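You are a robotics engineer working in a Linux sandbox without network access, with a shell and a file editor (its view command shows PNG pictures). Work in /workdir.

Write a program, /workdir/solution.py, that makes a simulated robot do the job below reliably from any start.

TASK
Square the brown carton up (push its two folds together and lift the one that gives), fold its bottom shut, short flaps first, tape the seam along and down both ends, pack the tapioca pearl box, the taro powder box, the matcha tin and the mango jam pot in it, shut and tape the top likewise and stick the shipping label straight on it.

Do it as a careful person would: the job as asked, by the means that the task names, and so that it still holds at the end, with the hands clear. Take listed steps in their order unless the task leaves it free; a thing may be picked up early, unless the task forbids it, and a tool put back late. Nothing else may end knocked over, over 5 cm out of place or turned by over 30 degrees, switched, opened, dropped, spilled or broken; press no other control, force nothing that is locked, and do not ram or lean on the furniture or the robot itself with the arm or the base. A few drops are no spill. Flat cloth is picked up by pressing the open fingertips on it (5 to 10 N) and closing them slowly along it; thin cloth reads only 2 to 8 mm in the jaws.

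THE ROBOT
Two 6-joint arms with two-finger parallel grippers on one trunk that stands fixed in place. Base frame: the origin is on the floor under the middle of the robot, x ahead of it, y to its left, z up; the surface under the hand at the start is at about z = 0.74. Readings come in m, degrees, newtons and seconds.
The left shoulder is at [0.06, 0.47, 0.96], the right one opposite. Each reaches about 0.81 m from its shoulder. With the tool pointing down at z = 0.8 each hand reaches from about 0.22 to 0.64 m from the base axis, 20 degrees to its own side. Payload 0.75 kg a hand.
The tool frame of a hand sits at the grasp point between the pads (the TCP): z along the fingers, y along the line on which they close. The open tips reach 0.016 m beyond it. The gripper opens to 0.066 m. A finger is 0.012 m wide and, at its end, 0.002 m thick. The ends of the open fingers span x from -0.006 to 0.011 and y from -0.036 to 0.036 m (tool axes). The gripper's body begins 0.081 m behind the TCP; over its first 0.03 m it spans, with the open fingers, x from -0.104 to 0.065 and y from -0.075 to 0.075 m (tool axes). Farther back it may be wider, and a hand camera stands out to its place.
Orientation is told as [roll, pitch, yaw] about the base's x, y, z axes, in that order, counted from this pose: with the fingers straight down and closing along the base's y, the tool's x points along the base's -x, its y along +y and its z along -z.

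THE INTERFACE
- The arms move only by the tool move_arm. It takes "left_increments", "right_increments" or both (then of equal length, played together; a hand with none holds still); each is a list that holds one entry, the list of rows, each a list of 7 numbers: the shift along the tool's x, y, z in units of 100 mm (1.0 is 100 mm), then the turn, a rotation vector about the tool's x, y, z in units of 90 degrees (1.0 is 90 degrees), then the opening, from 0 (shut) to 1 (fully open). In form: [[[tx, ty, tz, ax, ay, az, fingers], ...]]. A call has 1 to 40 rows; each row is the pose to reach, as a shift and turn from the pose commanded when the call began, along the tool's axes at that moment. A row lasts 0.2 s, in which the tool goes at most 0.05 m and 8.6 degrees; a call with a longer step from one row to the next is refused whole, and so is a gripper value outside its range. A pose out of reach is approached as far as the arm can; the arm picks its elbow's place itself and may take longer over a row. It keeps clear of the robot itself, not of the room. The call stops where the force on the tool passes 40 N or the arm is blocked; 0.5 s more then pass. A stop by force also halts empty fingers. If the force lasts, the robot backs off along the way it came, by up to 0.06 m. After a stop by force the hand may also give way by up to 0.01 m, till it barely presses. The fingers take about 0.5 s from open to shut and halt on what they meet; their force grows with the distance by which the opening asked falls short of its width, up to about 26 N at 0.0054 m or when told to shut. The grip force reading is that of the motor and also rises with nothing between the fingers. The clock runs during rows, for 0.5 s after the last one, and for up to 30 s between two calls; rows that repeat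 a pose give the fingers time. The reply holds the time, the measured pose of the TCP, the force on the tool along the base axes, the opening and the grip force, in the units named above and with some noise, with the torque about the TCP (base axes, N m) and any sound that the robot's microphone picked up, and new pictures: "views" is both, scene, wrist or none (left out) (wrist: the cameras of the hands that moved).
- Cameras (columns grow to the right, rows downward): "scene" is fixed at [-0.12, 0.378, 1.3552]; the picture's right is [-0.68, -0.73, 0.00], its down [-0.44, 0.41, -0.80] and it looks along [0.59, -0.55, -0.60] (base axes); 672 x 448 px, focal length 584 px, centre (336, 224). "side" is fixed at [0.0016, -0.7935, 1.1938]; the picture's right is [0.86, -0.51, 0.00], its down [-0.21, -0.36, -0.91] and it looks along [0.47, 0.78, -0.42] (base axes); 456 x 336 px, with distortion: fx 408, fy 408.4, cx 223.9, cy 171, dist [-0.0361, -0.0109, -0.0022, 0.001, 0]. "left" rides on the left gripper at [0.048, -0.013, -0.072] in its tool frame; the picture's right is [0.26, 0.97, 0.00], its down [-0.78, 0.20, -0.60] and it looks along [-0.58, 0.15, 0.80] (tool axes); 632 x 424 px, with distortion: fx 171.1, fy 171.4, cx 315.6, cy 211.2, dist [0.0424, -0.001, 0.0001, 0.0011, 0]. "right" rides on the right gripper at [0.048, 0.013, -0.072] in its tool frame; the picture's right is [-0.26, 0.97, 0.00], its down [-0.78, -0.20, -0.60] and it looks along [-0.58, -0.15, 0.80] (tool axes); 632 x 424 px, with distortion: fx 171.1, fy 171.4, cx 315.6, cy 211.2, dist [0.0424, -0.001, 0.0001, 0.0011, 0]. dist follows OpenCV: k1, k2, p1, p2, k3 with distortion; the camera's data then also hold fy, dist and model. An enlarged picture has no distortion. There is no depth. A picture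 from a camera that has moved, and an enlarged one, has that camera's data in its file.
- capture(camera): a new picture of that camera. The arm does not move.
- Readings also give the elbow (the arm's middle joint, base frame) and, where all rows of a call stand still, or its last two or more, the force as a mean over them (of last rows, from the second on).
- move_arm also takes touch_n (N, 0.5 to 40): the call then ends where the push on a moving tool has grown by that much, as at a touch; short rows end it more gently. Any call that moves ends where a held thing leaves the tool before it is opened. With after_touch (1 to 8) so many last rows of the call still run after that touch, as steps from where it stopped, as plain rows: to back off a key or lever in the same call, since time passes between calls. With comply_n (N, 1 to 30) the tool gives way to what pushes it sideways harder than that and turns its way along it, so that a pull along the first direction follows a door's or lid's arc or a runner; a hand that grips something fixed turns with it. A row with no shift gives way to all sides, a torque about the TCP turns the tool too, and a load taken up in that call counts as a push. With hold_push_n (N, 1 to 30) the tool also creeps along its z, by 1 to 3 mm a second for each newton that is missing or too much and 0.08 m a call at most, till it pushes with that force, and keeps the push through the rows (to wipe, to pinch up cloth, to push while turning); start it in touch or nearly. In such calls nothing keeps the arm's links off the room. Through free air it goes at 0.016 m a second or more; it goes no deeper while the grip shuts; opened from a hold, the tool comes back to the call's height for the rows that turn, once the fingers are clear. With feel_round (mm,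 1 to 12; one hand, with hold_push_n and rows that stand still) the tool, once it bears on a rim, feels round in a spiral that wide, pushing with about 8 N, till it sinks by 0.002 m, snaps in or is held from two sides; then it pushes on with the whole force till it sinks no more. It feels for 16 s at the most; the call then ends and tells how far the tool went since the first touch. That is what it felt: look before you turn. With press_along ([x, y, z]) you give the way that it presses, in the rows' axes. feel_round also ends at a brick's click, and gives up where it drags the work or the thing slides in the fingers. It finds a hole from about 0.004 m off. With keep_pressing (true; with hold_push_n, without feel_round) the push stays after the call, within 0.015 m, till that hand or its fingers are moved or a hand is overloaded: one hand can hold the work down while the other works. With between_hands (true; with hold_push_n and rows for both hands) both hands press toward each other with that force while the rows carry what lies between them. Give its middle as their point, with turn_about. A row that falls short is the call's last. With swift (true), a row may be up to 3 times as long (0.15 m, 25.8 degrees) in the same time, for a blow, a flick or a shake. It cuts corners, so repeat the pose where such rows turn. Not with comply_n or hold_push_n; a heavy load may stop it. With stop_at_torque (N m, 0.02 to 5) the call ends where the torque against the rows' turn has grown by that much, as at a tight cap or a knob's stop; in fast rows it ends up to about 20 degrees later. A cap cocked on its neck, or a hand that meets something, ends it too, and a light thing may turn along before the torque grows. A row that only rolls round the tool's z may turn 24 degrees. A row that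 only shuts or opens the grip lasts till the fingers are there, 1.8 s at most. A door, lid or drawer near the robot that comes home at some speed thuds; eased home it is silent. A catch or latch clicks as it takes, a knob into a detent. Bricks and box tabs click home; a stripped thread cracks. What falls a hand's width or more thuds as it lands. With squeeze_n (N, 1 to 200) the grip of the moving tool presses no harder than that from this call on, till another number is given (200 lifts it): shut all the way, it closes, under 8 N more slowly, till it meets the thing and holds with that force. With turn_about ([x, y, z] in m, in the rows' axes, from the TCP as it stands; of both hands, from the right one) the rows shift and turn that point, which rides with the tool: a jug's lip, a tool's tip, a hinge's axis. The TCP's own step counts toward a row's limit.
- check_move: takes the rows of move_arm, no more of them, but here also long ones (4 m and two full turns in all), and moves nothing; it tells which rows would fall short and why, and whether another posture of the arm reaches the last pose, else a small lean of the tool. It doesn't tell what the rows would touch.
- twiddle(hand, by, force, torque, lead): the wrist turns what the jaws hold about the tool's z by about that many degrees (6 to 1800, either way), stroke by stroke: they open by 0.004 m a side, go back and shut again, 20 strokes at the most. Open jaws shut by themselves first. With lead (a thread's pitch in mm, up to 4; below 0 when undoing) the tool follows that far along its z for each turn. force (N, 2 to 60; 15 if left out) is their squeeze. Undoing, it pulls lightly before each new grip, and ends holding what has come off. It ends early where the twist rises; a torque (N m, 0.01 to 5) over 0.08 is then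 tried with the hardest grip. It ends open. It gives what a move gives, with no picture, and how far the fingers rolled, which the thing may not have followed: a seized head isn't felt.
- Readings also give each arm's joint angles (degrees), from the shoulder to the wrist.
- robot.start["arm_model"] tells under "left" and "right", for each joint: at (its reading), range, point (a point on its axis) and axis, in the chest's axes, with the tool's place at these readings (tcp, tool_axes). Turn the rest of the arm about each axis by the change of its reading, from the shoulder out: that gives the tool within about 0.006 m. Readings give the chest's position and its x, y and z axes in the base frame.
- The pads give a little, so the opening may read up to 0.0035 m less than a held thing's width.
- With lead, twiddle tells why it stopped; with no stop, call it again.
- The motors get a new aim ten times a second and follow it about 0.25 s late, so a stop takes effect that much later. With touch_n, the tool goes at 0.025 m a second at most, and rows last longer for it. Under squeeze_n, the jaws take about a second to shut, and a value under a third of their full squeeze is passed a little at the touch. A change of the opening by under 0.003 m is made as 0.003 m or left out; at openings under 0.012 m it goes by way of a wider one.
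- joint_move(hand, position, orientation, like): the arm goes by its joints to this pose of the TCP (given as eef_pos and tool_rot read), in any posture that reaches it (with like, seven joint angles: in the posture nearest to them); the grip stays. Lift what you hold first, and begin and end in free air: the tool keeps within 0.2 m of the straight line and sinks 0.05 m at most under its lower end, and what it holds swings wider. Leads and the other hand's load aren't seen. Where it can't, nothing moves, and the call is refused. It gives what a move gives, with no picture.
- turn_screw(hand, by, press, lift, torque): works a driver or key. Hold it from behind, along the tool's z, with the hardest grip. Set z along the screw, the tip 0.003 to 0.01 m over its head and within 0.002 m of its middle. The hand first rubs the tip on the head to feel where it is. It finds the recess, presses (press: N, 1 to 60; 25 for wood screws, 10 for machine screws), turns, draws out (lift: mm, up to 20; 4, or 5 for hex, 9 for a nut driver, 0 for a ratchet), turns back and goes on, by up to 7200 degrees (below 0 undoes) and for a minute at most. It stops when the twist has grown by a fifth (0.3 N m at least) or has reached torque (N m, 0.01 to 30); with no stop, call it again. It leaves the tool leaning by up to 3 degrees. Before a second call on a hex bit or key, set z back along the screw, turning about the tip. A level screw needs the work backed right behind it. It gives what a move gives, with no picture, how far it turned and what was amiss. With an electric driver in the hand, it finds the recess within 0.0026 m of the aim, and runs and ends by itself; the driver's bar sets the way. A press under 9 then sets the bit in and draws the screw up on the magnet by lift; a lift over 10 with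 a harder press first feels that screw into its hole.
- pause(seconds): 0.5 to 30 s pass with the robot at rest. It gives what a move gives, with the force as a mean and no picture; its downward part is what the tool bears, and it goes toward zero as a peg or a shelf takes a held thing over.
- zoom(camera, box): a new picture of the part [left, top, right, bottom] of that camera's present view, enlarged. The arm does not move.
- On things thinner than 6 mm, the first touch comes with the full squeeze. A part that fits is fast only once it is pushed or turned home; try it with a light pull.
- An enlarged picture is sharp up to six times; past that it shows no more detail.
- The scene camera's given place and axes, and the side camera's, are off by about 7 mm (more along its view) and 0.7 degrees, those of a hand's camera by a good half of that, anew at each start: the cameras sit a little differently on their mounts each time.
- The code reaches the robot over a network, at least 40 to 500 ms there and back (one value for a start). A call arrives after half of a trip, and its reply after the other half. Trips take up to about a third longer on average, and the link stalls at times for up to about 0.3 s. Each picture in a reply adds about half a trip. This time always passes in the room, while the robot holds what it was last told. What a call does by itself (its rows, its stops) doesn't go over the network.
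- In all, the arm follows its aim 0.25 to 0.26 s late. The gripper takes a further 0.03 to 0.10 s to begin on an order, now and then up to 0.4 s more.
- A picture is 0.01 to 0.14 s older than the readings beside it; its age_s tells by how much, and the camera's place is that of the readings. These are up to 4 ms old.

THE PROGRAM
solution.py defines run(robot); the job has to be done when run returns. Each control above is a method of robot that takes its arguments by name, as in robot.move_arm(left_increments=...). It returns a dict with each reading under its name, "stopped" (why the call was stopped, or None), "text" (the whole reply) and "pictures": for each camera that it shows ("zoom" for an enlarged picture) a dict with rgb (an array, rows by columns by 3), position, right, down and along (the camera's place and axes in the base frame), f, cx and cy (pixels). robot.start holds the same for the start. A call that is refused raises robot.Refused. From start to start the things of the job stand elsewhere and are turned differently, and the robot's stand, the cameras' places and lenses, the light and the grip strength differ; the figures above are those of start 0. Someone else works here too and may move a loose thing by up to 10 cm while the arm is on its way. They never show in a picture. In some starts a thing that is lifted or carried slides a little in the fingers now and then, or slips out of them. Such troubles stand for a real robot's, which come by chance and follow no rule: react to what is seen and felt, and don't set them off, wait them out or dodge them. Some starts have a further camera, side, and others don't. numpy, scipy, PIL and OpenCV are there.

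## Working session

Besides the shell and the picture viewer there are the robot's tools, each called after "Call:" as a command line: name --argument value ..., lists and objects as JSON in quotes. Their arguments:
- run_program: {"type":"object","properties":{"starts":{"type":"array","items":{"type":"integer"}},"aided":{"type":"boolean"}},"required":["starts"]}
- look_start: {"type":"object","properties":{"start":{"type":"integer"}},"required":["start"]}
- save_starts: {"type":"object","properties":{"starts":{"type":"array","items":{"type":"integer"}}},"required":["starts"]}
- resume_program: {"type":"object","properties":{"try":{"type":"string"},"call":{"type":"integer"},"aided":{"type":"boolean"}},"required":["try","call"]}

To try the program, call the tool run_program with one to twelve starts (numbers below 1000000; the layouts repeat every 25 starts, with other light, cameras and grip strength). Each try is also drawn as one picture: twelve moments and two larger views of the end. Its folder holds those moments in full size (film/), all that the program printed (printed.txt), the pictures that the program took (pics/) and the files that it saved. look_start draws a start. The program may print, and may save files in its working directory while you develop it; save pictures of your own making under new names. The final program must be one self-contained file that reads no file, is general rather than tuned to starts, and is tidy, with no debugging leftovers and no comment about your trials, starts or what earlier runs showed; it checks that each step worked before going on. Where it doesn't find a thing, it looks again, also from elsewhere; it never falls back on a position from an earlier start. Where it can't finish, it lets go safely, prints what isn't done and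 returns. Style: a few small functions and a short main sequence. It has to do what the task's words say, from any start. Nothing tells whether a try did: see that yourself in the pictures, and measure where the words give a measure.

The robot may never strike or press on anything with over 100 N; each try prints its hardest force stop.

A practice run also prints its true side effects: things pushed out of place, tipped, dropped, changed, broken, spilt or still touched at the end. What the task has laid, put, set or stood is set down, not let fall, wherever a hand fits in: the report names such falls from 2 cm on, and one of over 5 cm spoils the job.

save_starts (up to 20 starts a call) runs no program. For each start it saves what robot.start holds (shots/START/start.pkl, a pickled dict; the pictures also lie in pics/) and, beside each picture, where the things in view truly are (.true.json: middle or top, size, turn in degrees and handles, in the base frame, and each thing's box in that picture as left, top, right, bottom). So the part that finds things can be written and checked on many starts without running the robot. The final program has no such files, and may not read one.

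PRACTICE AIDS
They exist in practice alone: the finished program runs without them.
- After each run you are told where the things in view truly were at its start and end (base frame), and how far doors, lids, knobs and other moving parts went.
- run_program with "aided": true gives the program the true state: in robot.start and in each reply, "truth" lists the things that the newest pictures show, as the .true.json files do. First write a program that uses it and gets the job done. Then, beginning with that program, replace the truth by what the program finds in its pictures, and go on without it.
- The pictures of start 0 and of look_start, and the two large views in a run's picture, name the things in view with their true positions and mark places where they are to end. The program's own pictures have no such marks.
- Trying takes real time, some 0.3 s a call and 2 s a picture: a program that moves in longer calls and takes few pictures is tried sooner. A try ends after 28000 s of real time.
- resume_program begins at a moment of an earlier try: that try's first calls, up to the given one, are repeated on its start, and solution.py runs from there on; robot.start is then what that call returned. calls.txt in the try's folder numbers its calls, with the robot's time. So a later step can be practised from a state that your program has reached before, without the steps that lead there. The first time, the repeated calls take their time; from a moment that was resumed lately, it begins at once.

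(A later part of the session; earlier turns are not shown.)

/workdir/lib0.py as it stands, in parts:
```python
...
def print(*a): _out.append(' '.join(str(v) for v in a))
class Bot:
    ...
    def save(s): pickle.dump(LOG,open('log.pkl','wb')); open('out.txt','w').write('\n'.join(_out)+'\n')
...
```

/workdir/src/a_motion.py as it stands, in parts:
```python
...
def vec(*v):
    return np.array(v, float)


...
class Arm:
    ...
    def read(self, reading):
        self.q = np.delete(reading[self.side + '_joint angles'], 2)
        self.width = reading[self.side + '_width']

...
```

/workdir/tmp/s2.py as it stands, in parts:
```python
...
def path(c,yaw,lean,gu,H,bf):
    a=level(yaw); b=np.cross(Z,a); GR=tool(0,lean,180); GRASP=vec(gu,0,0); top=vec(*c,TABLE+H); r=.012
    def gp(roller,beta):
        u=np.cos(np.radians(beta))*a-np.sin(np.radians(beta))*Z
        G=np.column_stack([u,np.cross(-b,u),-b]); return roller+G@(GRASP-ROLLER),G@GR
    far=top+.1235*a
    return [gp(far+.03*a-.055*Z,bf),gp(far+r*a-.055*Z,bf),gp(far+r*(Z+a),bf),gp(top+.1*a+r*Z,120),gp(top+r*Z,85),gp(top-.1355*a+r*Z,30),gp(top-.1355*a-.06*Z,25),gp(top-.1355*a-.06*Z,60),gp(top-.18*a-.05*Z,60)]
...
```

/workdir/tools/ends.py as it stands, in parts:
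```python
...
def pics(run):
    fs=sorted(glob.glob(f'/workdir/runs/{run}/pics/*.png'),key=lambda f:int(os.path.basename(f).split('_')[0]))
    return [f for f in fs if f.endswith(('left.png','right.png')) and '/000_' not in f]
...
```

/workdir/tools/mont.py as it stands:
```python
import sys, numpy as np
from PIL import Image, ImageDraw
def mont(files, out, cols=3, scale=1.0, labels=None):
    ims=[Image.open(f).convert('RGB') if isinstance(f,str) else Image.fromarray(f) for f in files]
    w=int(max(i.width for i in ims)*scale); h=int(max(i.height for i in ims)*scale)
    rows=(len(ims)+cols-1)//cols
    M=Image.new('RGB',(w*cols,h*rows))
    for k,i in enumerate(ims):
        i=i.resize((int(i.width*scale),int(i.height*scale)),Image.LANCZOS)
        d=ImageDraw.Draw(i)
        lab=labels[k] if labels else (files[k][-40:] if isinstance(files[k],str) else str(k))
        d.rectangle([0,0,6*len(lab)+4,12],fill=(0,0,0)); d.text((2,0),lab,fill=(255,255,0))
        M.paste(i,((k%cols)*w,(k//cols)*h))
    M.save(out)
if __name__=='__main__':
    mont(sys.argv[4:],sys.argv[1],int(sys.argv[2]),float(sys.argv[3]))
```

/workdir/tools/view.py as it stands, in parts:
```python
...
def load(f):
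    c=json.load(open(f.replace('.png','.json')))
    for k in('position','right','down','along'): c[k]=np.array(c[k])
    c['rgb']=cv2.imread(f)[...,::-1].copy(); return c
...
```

View /workdir/runs/143_start621/film.png

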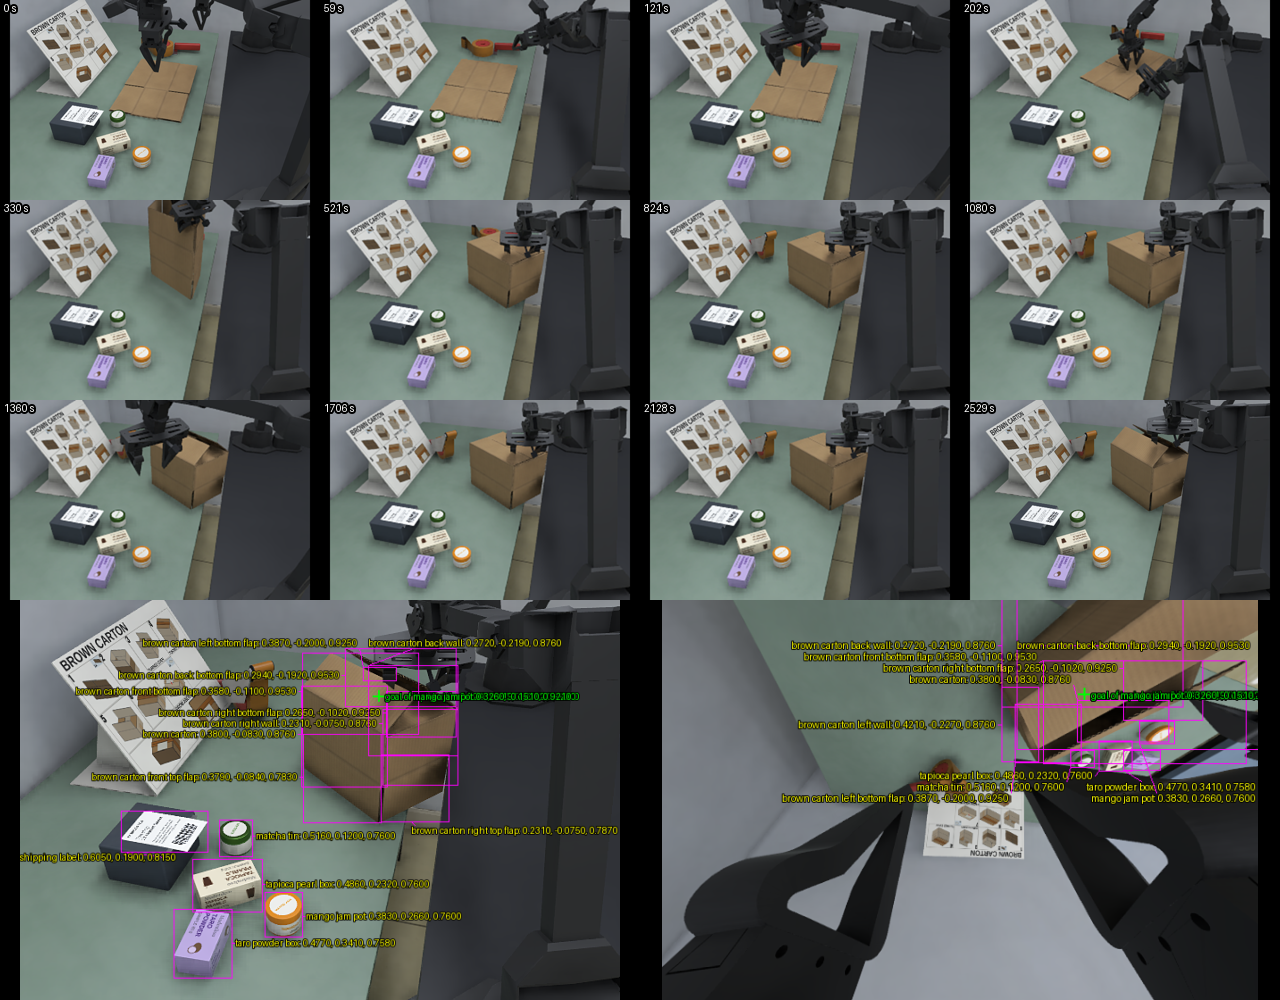

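View /workdir/tmp/e143.png

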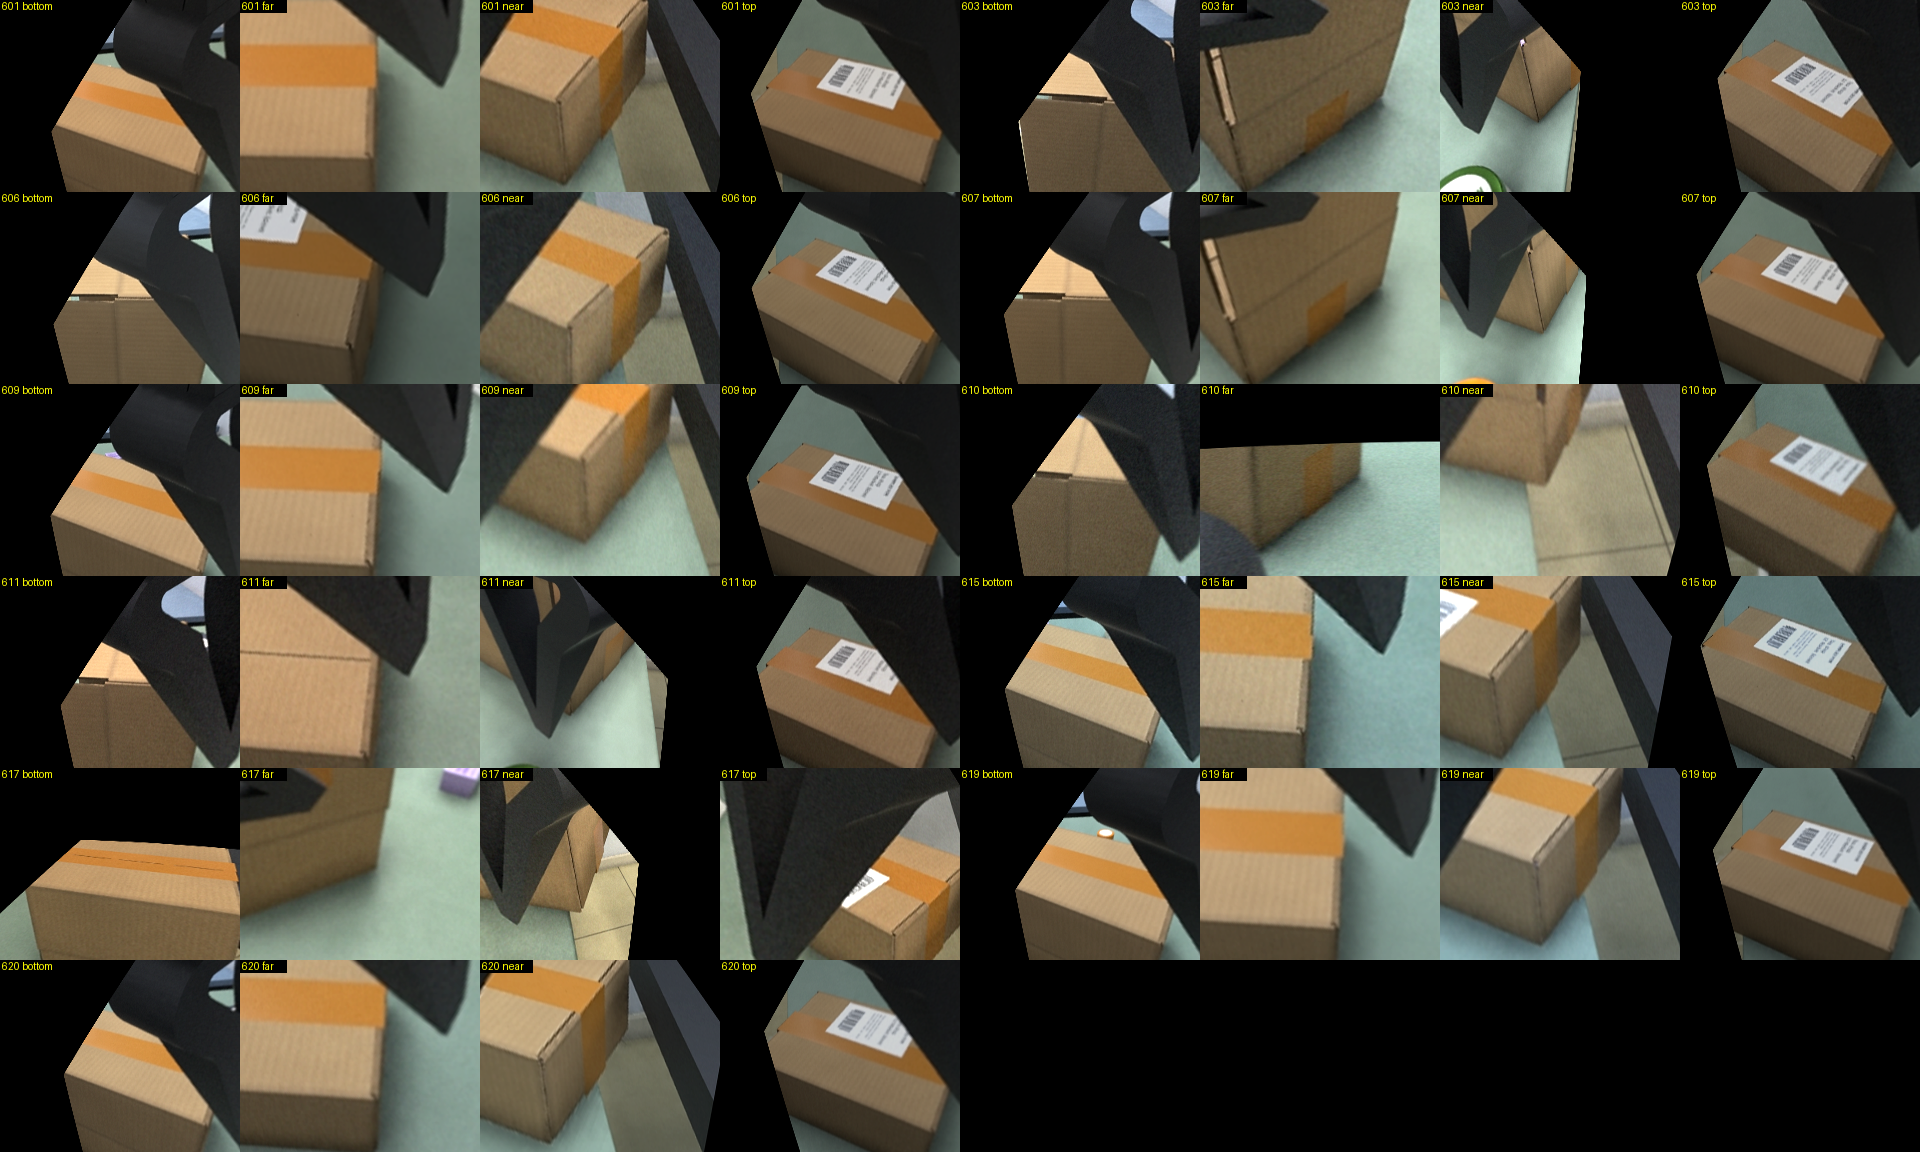

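```bash
cd /workdir
python3 - <<'E'
for s,a,b in ((621,232,252),):
    L=[l.split() for l in open(f'runs/143_start{s}/calls.txt') if l[0].isdigit()]
    T={int(l[0]):(float(l[1]),l[3]) for l in L}
    print(s,' '.join(f'{k}:{T[k][1][:3]}{T[k][0]-T[k-1][0]:.1f}' for k in range(a,b)))
E
python3 - <<'E'
exec(open('/workdir/tools/ends.py').read().split("ims=[];labs=[]")[0])
fs=pics('143_start621'); t=vec(.72,-.42,.78)
num=lambda f:int(os.path.basename(f).split('_')[0])
late=[f for f in fs if 270<num(f)<330 and 'right' in f][:8]
mont([cv2.imread(f)[...,::-1] for f in late],'/workdir/tmp/g621.png',4,0.6,[os.path.basename(f) for f in late])
E
```

```text
621 232:mov6.8 233:pau1.1 234:cap0.1 235:mov2.3 236:mov1.2 237:mov2.6 238:pau1.1 239:cap0.1 240:mov7.3 241:pau1.1 242:cap0.0 243:mov2.4 244:mov1.3 245:mov1.4 246:mov0.8 247:mov0.8 248:mov1.5 249:mov0.8 250:joi0.9 251:mov3.8
```

View /workdir/tmp/g621.png

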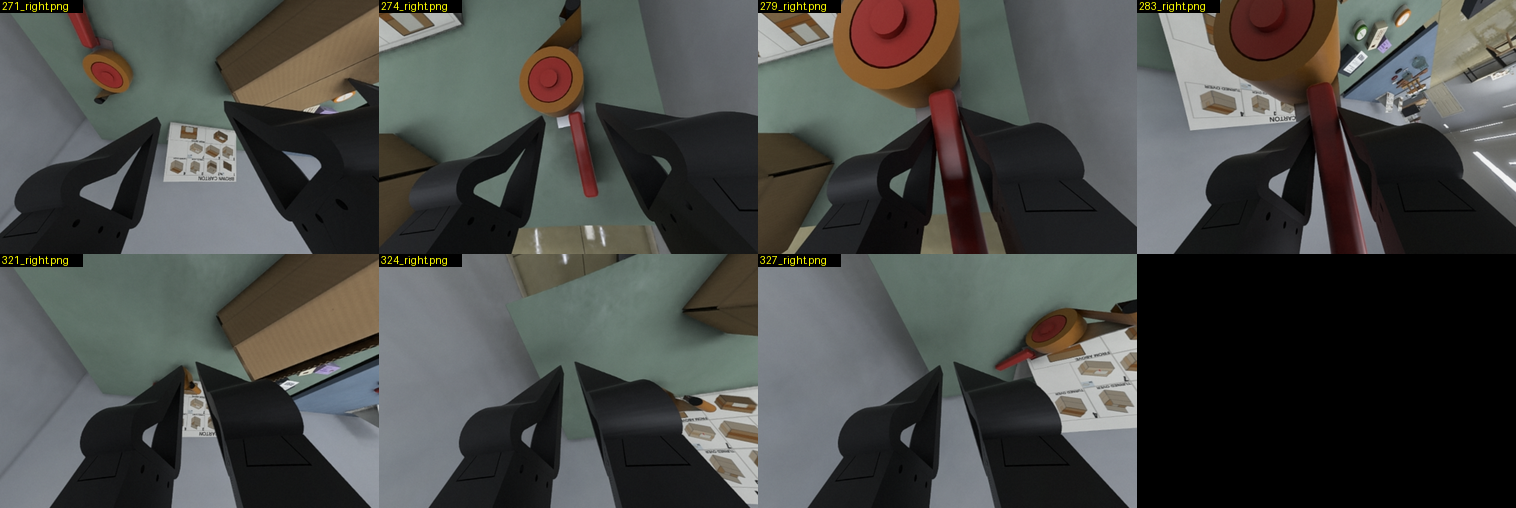

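```bash
cd /workdir && cmp solution.py old/final_v4.py && echo same && wc -l solution.py && cat exp/insp2.py && cat tools/mk.sh && tail -5 runs/143_start617/calls.txt && cat runs/143_start617/printed.txt | head -40
```

```text
same
1905 solution.py
def inspect(rig):
    c=rig.places['carton']
    rig.travel(rig.left,vec(.3,.3,1.0),tool(60,35,180))
    def aim(arm,eye,target,half):
        best=None
        for az,le,ro in product(range(-180,180,15),range(0,100,10),range(-180,180,30)):
            rot=tool(az,le,ro); cam=rot@vec(-.58,.15*(1 if arm.side=='left' else -1),.8); pos=eye-rot@vec(.048,0,-.072)
            d=unit(target-eye); ang=np.degrees(np.arccos(cam@d)); loc=rot.T@d
            if ang<30 and loc[0]<-.7:
                q=arm.joints_for(pos,rot); m=min(margin(q),30)-ang/3
                if (best is None or m>best[0]) and Room(FIXTURES+rig.boxes(),rig.other(arm).balls()).clearance(arm.balls(q))>.015: best=m,pos,rot
        if not best or best[0]<-3: return log('no view',eye)
        rig.travel(arm,*best[1:],1); v=look(rig,arm); zoomat(rig,arm.side,target,half,v.cam)
    aim(rig.right,c.at(.25,-.03,.17),c.at(.12,0,.06),100)
    aim(rig.right,c.at(-.22,-.04,.2),c.at(-.12,0,.06),100)
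    aim(rig.right,c.at(0,0,.3),c.at(0,0,.1),140)
    park(rig,rig.right)
def main(rig):
    snap(rig)
    for a in rig.arms: a.lost=True
    c=spot(truth_of('carton')); rig.places['carton']=c
    rig.things['carton']=[box(c.at(0,0,.06),c.axes,(.26,.19,.12))]
    rig.things['rest']=[box((.5,0,TABLE),np.eye(3),(1,1.6,.13))]
    inspect(rig)
#!/bin/bash
cd /workdir; cat src/[a-y]_*.py src/z_dev.py "$@" > solution.py; python3 -m py_compile solution.py
805 1886.9 s capture
806 1888.4 s pause
807 1888.6 s capture
808 1890.0 s pause
809 1890.2 s capture
Trying again: the tape does not stick.
The carton is packed, taped and labelled.
```

```bash
cd /workdir && tools/mk.sh exp/insp2.py && echo built
```

```text
built
```

Call:
resume_program --try "143_start617" --call 809 --aided true

```text
start 617: the program ran to its end; ended at 1916 s after 13 calls; force stops 0; side effects: none; picture: runs/144_start617/film.png
truly, at the start (base frame, m): brown carton middle [0.505, -0.151, 0.742], turned -87.0 degrees; tapioca pearl box middle [0.399, 0.216, 0.76], turned 129.0 degrees; brown carton inside top [0.46, -0.153, 0.828], turned -87.0 degrees; taro powder box middle [0.538, 0.078, 0.758], turned 83.0 degrees; matcha tin middle [0.621, 0.297, 0.76], turned 153.0 degrees; mango jam pot middle [0.359, 0.091, 0.76], turned -119.0 degrees; shipping label middle [0.65, 0.131, 0.815], turned -65.0 degrees; water globe middle [0.41, 0.84, 0.789], turned -90.0 degrees; brown carton left bottom flap middle [0.413, -0.121, 0.749], turned to 0.0 degrees (shut 90.0, open 0.0); brown carton front bottom flap middle [0.411, -0.156, 0.742], turned to 0.0 degrees (shut 90.0, open 0.0); brown carton left wall middle [0.503, -0.116, 0.749], turned to 2.0 degrees (shut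 90.0, open 0.0); coffee cylinder middle [0.39, 0.955, 0.787], turned -90.0 degrees; brown carton back bottom flap middle [0.419, -0.325, 0.752], turned to 0.0 degrees (shut 90.0, open 0.0); globe lid middle [0.54, 0.85, 0.748], turned -90.0 degrees; brown carton back wall middle [0.513, -0.321, 0.752], turned to 178.0 degrees (shut 90.0, open 0.0); brown carton left top flap middle [0.593, -0.111, 0.749], turned to 0.0 degrees (shut 90.0, open 0.0)
truly, at the end (base frame, m): brown carton middle [0.397, -0.082, 0.792], turned -36.0 degrees; tapioca pearl box middle [0.423, -0.15, 0.767], turned -42.0 degrees; brown carton inside top [0.346, -0.152, 0.748], turned -36.0 degrees; taro powder box middle [0.328, -0.087, 0.765], turned -36.0 degrees; matcha tin middle [0.37, -0.217, 0.768], turned 117.0 degrees; mango jam pot middle [0.279, -0.148, 0.768], turned -38.0 degrees; shipping label middle [0.371, -0.115, 0.845], turned -129.0 degrees; brown carton right top flap middle [0.411, -0.199, 0.839], turned to 90.0 degrees (shut 90.0, open 0.0); brown carton back top flap middle [0.322, -0.188, 0.843], turned to 90.1 degrees (shut 90.0, open 0.0); brown carton back wall middle [0.297, -0.223, 0.792], turned to 90.5 degrees (shut 90.0, open 0.0); red tape gun middle [0.479, -0.523, 0.769], turned 19.0 degrees; brown carton right wall middle [0.446, -0.224, 0.792], turned to 89.5 degrees (shut 90.0, open 0.0); brown carton front top flap middle [0.372, -0.117, 0.843], turned to 90.3 degrees (shut 90.0, open 0.0); brown carton left top flap middle [0.283, -0.106, 0.839], turned to 90.0 degrees (shut 90.0, open 0.0); brown carton back bottom flap middle [0.322, -0.188, 0.742], turned to 90.0 degrees (shut 90.0, open 0.0); brown carton left wall middle [0.248, -0.081, 0.792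], turned to 89.5 degrees (shut 90.0, open 0.0)
truly, parts that move: brown carton left bottom flap turns from 90 (shut) to 0 (open) degrees: 0 at the start, -1.1 to 142.8 on the way, 89.7 at the end; brown carton front bottom flap turns from 90 (shut) to 0 (open) degrees: 0 at the start, -7.3 to 90.5 on the way, 90 at the end; brown carton left wall turns from 90 (shut) to 0 (open) degrees: 2 at the start, 2 to 135 on the way, 89.5 at the end; brown carton back bottom flap turns from 90 (shut) to 0 (open) degrees: 0 at the start, -4.3 to 90.4 on the way, 90 at the end; brown carton back wall turns from 90 (shut) to 0 (open) degrees: 178 at the start, 45 to 178 on the way, 90.5 at the end; brown carton left top flap turns from 90 (shut) to 0 (open) degrees: 0 at the start, 0 to 125.5 on the way, 90 at the end; brown carton front top flap turns from 90 (shut) to 0 (open) degrees: 0 at the start, -5.6 to 90.3 on the way, 90.3 at the end; brown carton back top flap turns from 90 (shut) to 0 (open) degrees: 0 at the start, -3.4 to 90.3 on the way, 90.1 at the end
```

```bash
cd /workdir && cp old/final_v4.py solution.py && ls runs/144_start617/ runs/144_start617/pics | tail -30 && cat runs/144_start617/printed.txt
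```

```text
runs/144_start617/:
calls.txt
film
film.png
log.pkl
marks.pkl
out.txt
pics
printed.txt
solution.py

runs/144_start617/pics:
875_right.json
875_right.png
876_scene.json
876_scene.png
882_right.json
882_right.png
883_zoom.json
883_zoom.png
886_right.json
886_right.png
887_zoom.json
887_zoom.png
```

```bash
cd /workdir && python3 tools/mont.py tmp/i617.png 3 0.8 runs/144_start617/pics/876_scene.png runs/144_start617/pics/883_zoom.png runs/144_start617/pics/887_zoom.png && cat runs/144_start617/calls.txt | tail -14
```

```text
809 1890.2 s capture
810 1890.6 s capture
811 1891.7 s joint_move
812 1895.0 s move_arm
813 1896.2 s joint_move
814 1901.3 s move_arm
815 1902.6 s pause
816 1902.8 s capture
817 1903.2 s zoom
818 1908.2 s move_arm
819 1909.4 s pause
820 1909.6 s capture
821 1910.0 s zoom
822 1916.1 s move_arm
```

View /workdir/tmp/i617.png

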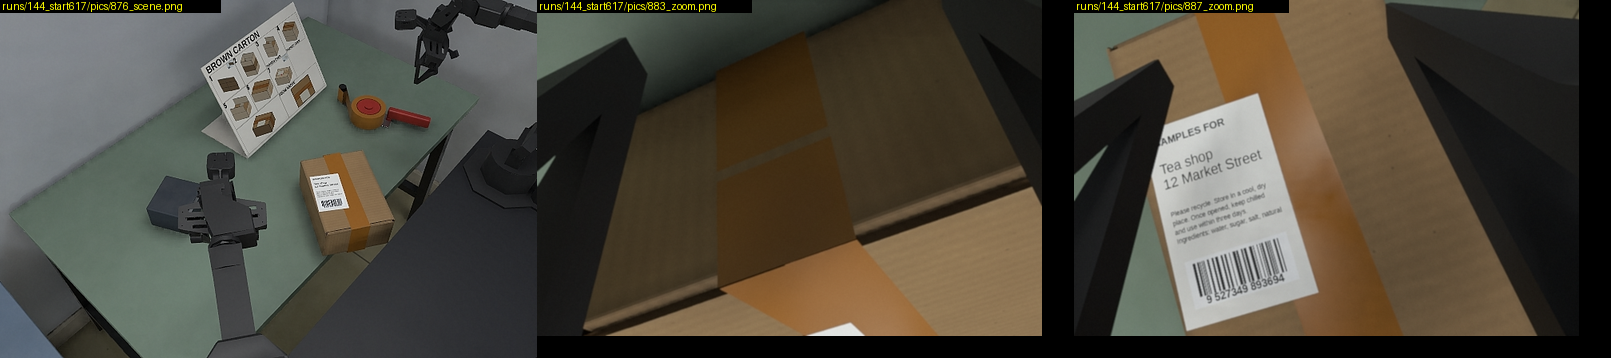

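```bash
cd /workdir && python3 -c "
from PIL import Image
im=Image.open('runs/144_start617/pics/876_scene.png').crop((350,170,520,340)).resize((850,850),Image.LANCZOS); im.save('tmp/i617b.png')
import json
for n in ('883_zoom','887_zoom'):
    d=json.load(open(f'runs/144_start617/pics/{n}.json')); print(n,d.get('position'),d.get('along'))
"; grep -i "no view" runs/144_start617/out.txt
```

```text
883_zoom [0.5231, -0.3341, 0.9137] [-0.4324, 0.478, -0.7646]
887_zoom [0.3363, -0.1638, 1.0423] [0.2814, -0.0666, -0.9573]
no view [ 0.146 -0.056  0.94 ]
```

View /workdir/tmp/i617b.png

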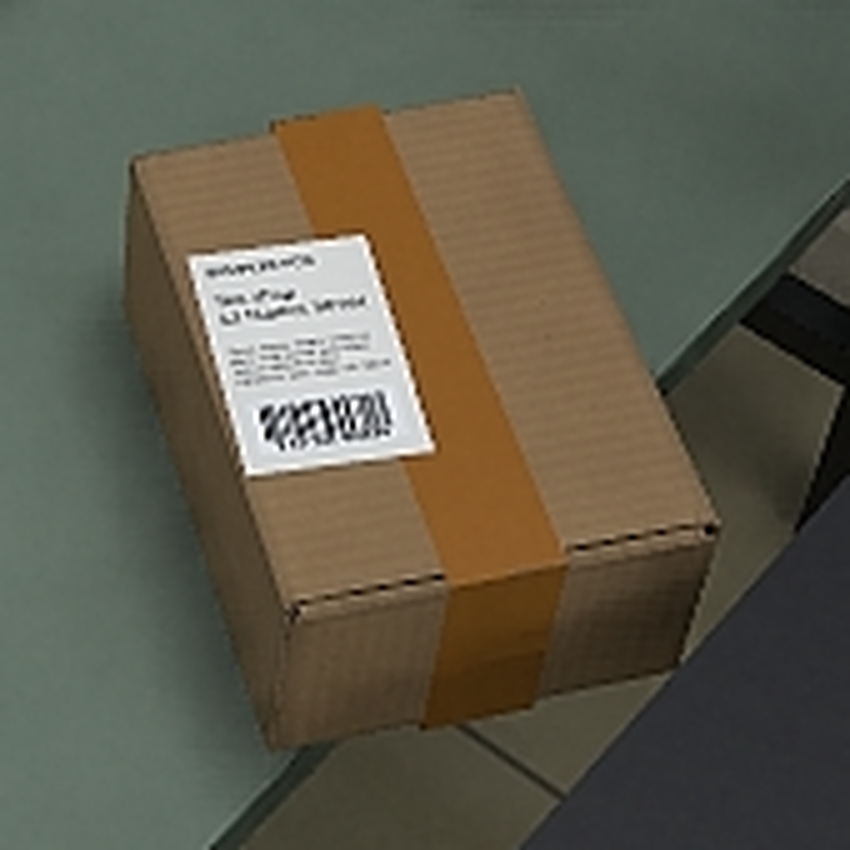

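```bash
cd /workdir && cmp solution.py old/final_v4.py && cmp solution.py runs/143_start617/solution.py && cmp solution.py runs/134_start600/solution.py && echo "same as tested" && python3 -m py_compile solution.py && grep -nE "^(import|from) " solution.py; echo ---; grep -niE "open\(|\.save\(|imwrite|pickle|truth|np\.load|debug|TODO|\btrial|\bstart [0-9]|earlier run|log\(" solution.py; echo ---; grep -n "print(" solution.py; echo ---; tail -75 solution.py; echo ---; for d in runs/134_* runs/143_*; do echo "$d: $(grep -c 'Trying again' $d/printed.txt) | $(tail -1 $d/printed.txt)"; done
```

```text
same as tested
6:import re
7:from contextlib import suppress
8:from itertools import pairwise, product
10:import cv2
11:import numpy as np
12:from scipy.ndimage import (binary_closing, binary_opening, distance_transform_edt, gaussian_filter1d,
14:from scipy.spatial.transform import Rotation
---
419:        r, g, b = np.log(cv2.GaussianBlur(self.rgb, (0, 0), 0.7) + 3).transpose(2, 0, 1)
423:            tones = tones[tones[:, 2] > np.log(60)]
517:        merit = where * np.exp(np.log(totals + 0.05).mean(0))
---
1766:            print(f'Trying again: {trouble}.')
1903:            print(f'Gave up: {trouble}. Not done: ' + '; '.join(text for text, *_ in STEPS[done:]) + '.')
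1905:    print('The carton is packed, taped and labelled.')
---
    place = find_carton(rig, carton_model(stance, rig.places['carton'], top=SHUT), [rig.right])
    top, astride = rim_of(place, stance).shifted(0, 0, CARD), rig.left.aim
    attempt(rig, take_gun, top, arms=[rig.right])
    if rig.left.lost:                   # a stop slackens both arms
        rig.anchor(rig.left)
        rig.go(rig.left, *astride, step=0.005)
        bear_down(rig, rig.left, 18)
    lay_tape(rig, top)
    lift_off(rig, rig.left, 0.06)


def return_gun(rig):
    put_gun_down(rig, rig.places['home of the gun'])


def lay_on_end(rig):
    place = find_carton(rig, carton_model('on its flaps', rig.places['carton'], top=SHUT), rig.arms)
    rig.places['carton'] = tip_over(rig, rim_of(place, 'on its flaps').shifted(0, 0, CARD))


def stand_carton(rig):
    lying = find_carton(rig, carton_model('on its end', rig.places['carton']), rig.arms)
    stand_up(rig, lying, vec(-0.129, 0, 0.2452), 0.1825, PACK.shifted(0.1217, 0, 0))
    rig.places['carton'], rig.bent = PACK, set()


def label_place(rig):
    """On the left long flap, beside the seam."""
    place = find_carton(rig, carton_model('upright', rig.places['carton'], top=SHUT), rig.arms)
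    return rim_of(place, 'upright').shifted(0, 0.041, CARD)


def stick_label(rig):
    goal = label_place(rig)
    label = locate(rig, 'label', [look(rig, rig.left)]).shifted(0, 0, LABEL_HEIGHT)
    azimuth = max(range(-20, 21, 4), key=lambda azimuth: min(
        margin(rig.left.joints_for(*pose[:2])) - abs(azimuth) / 4
        for pose in label_poses(label, PEEL, azimuth, 72) + label_poses(goal, LAY, azimuth, 66)))
    take_label(rig, label_poses(label, PEEL, azimuth, 72))
    if agrees(rig, label_model(label), 0.5, [rig.left]):
        raise Failed('the label is still on the feeder')
    lay_label(rig, goal, label_poses(goal, LAY, azimuth, 66))
    goal = label_place(rig)
    model = label_model(goal)
    if not agrees(rig, model, 0.5) or not spot(model.numbers).near(spot(goal.numbers()), 0.03, 6):
        raise Failed('the label is not straight on the carton')


STEPS = [('find the things', survey),
         ('make room on the table', make_room),
         ('open the flat carton', open_carton),
         ('stand it bottom up', stand_sleeve),
         ('square it', square_up),
         ('fold the short bottom flaps', fold_short, 'on its flaps'),
         ('shut and tape the bottom', seal, 'on its flaps'),
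         ('lay the tape gun aside', put_gun_down),
         ('tip the carton over', lay_on_end),
         ('stand it upright', stand_carton),
         ('bring it into place', centre, 'upright', STRAIGHT, PACK),
         *((f'pack the {name}', pack, name) for name in GOODS),
         ('fold the short top flaps', fold_short, 'upright'),
         ('shut and tape the top', seal, 'upright'),
         ('put the tape gun back', return_gun),
         ('stick the label on', stick_label)]


def run(robot):
    rig = Rig(robot)
    for done, (_, step, *arguments) in enumerate(STEPS):
        try:
            attempt(rig, step, *arguments)
        except Exception as trouble:
            print(f'Gave up: {trouble}. Not done: ' + '; '.join(text for text, *_ in STEPS[done:]) + '.')
            return
    print('The carton is packed, taped and labelled.')
---
runs/134_start600: 0 | The carton is packed, taped and labelled.
runs/134_start602: 0 | The carton is packed, taped and labelled.
runs/134_start604: 0 | The carton is packed, taped and labelled.
runs/134_start605: 0 | The carton is packed, taped and labelled.
runs/134_start608: 2 | The carton is packed, taped and labelled.
runs/134_start612: 2 | The carton is packed, taped and labelled.
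runs/134_start613: 0 | The carton is packed, taped and labelled.
runs/134_start616: 1 | The carton is packed, taped and labelled.
runs/134_start618: 2 | The carton is packed, taped and labelled.
runs/134_start622: 0 | The carton is packed, taped and labelled.
runs/134_start623: 1 | The carton is packed, taped and labelled.
runs/134_start624: 0 | The carton is packed, taped and labelled.
runs/143_start601: 2 | The carton is packed, taped and labelled.
runs/143_start603: 1 | The carton is packed, taped and labelled.
runs/143_start606: 0 | The carton is packed, taped and labelled.
runs/143_start607: 1 | The carton is packed, taped and labelled.
runs/143_start609: 1 | The carton is packed, taped and labelled.
runs/143_start610: 0 | The carton is packed, taped and labelled.
runs/143_start611: 0 | The carton is packed, taped and labelled.
runs/143_start615: 1 | The carton is packed, taped and labelled.
runs/143_start617: 1 | The carton is packed, taped and labelled.
runs/143_start619: 1 | The carton is packed, taped and labelled.
runs/143_start620: 0 | The carton is packed, taped and labelled.
runs/143_start621: 12 | Gave up: the tape gun is not to be seen. Not done: shut and tape the bottom; lay the tape gun aside; tip the carton over; stand it upright; bring it into place; pack the tapioca pearl box; pack the taro powder box; pack the matcha tin; pack the mango jam pot; fold the short top flaps; shut and tape the top; put the tape gun back; stick the label on.
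```

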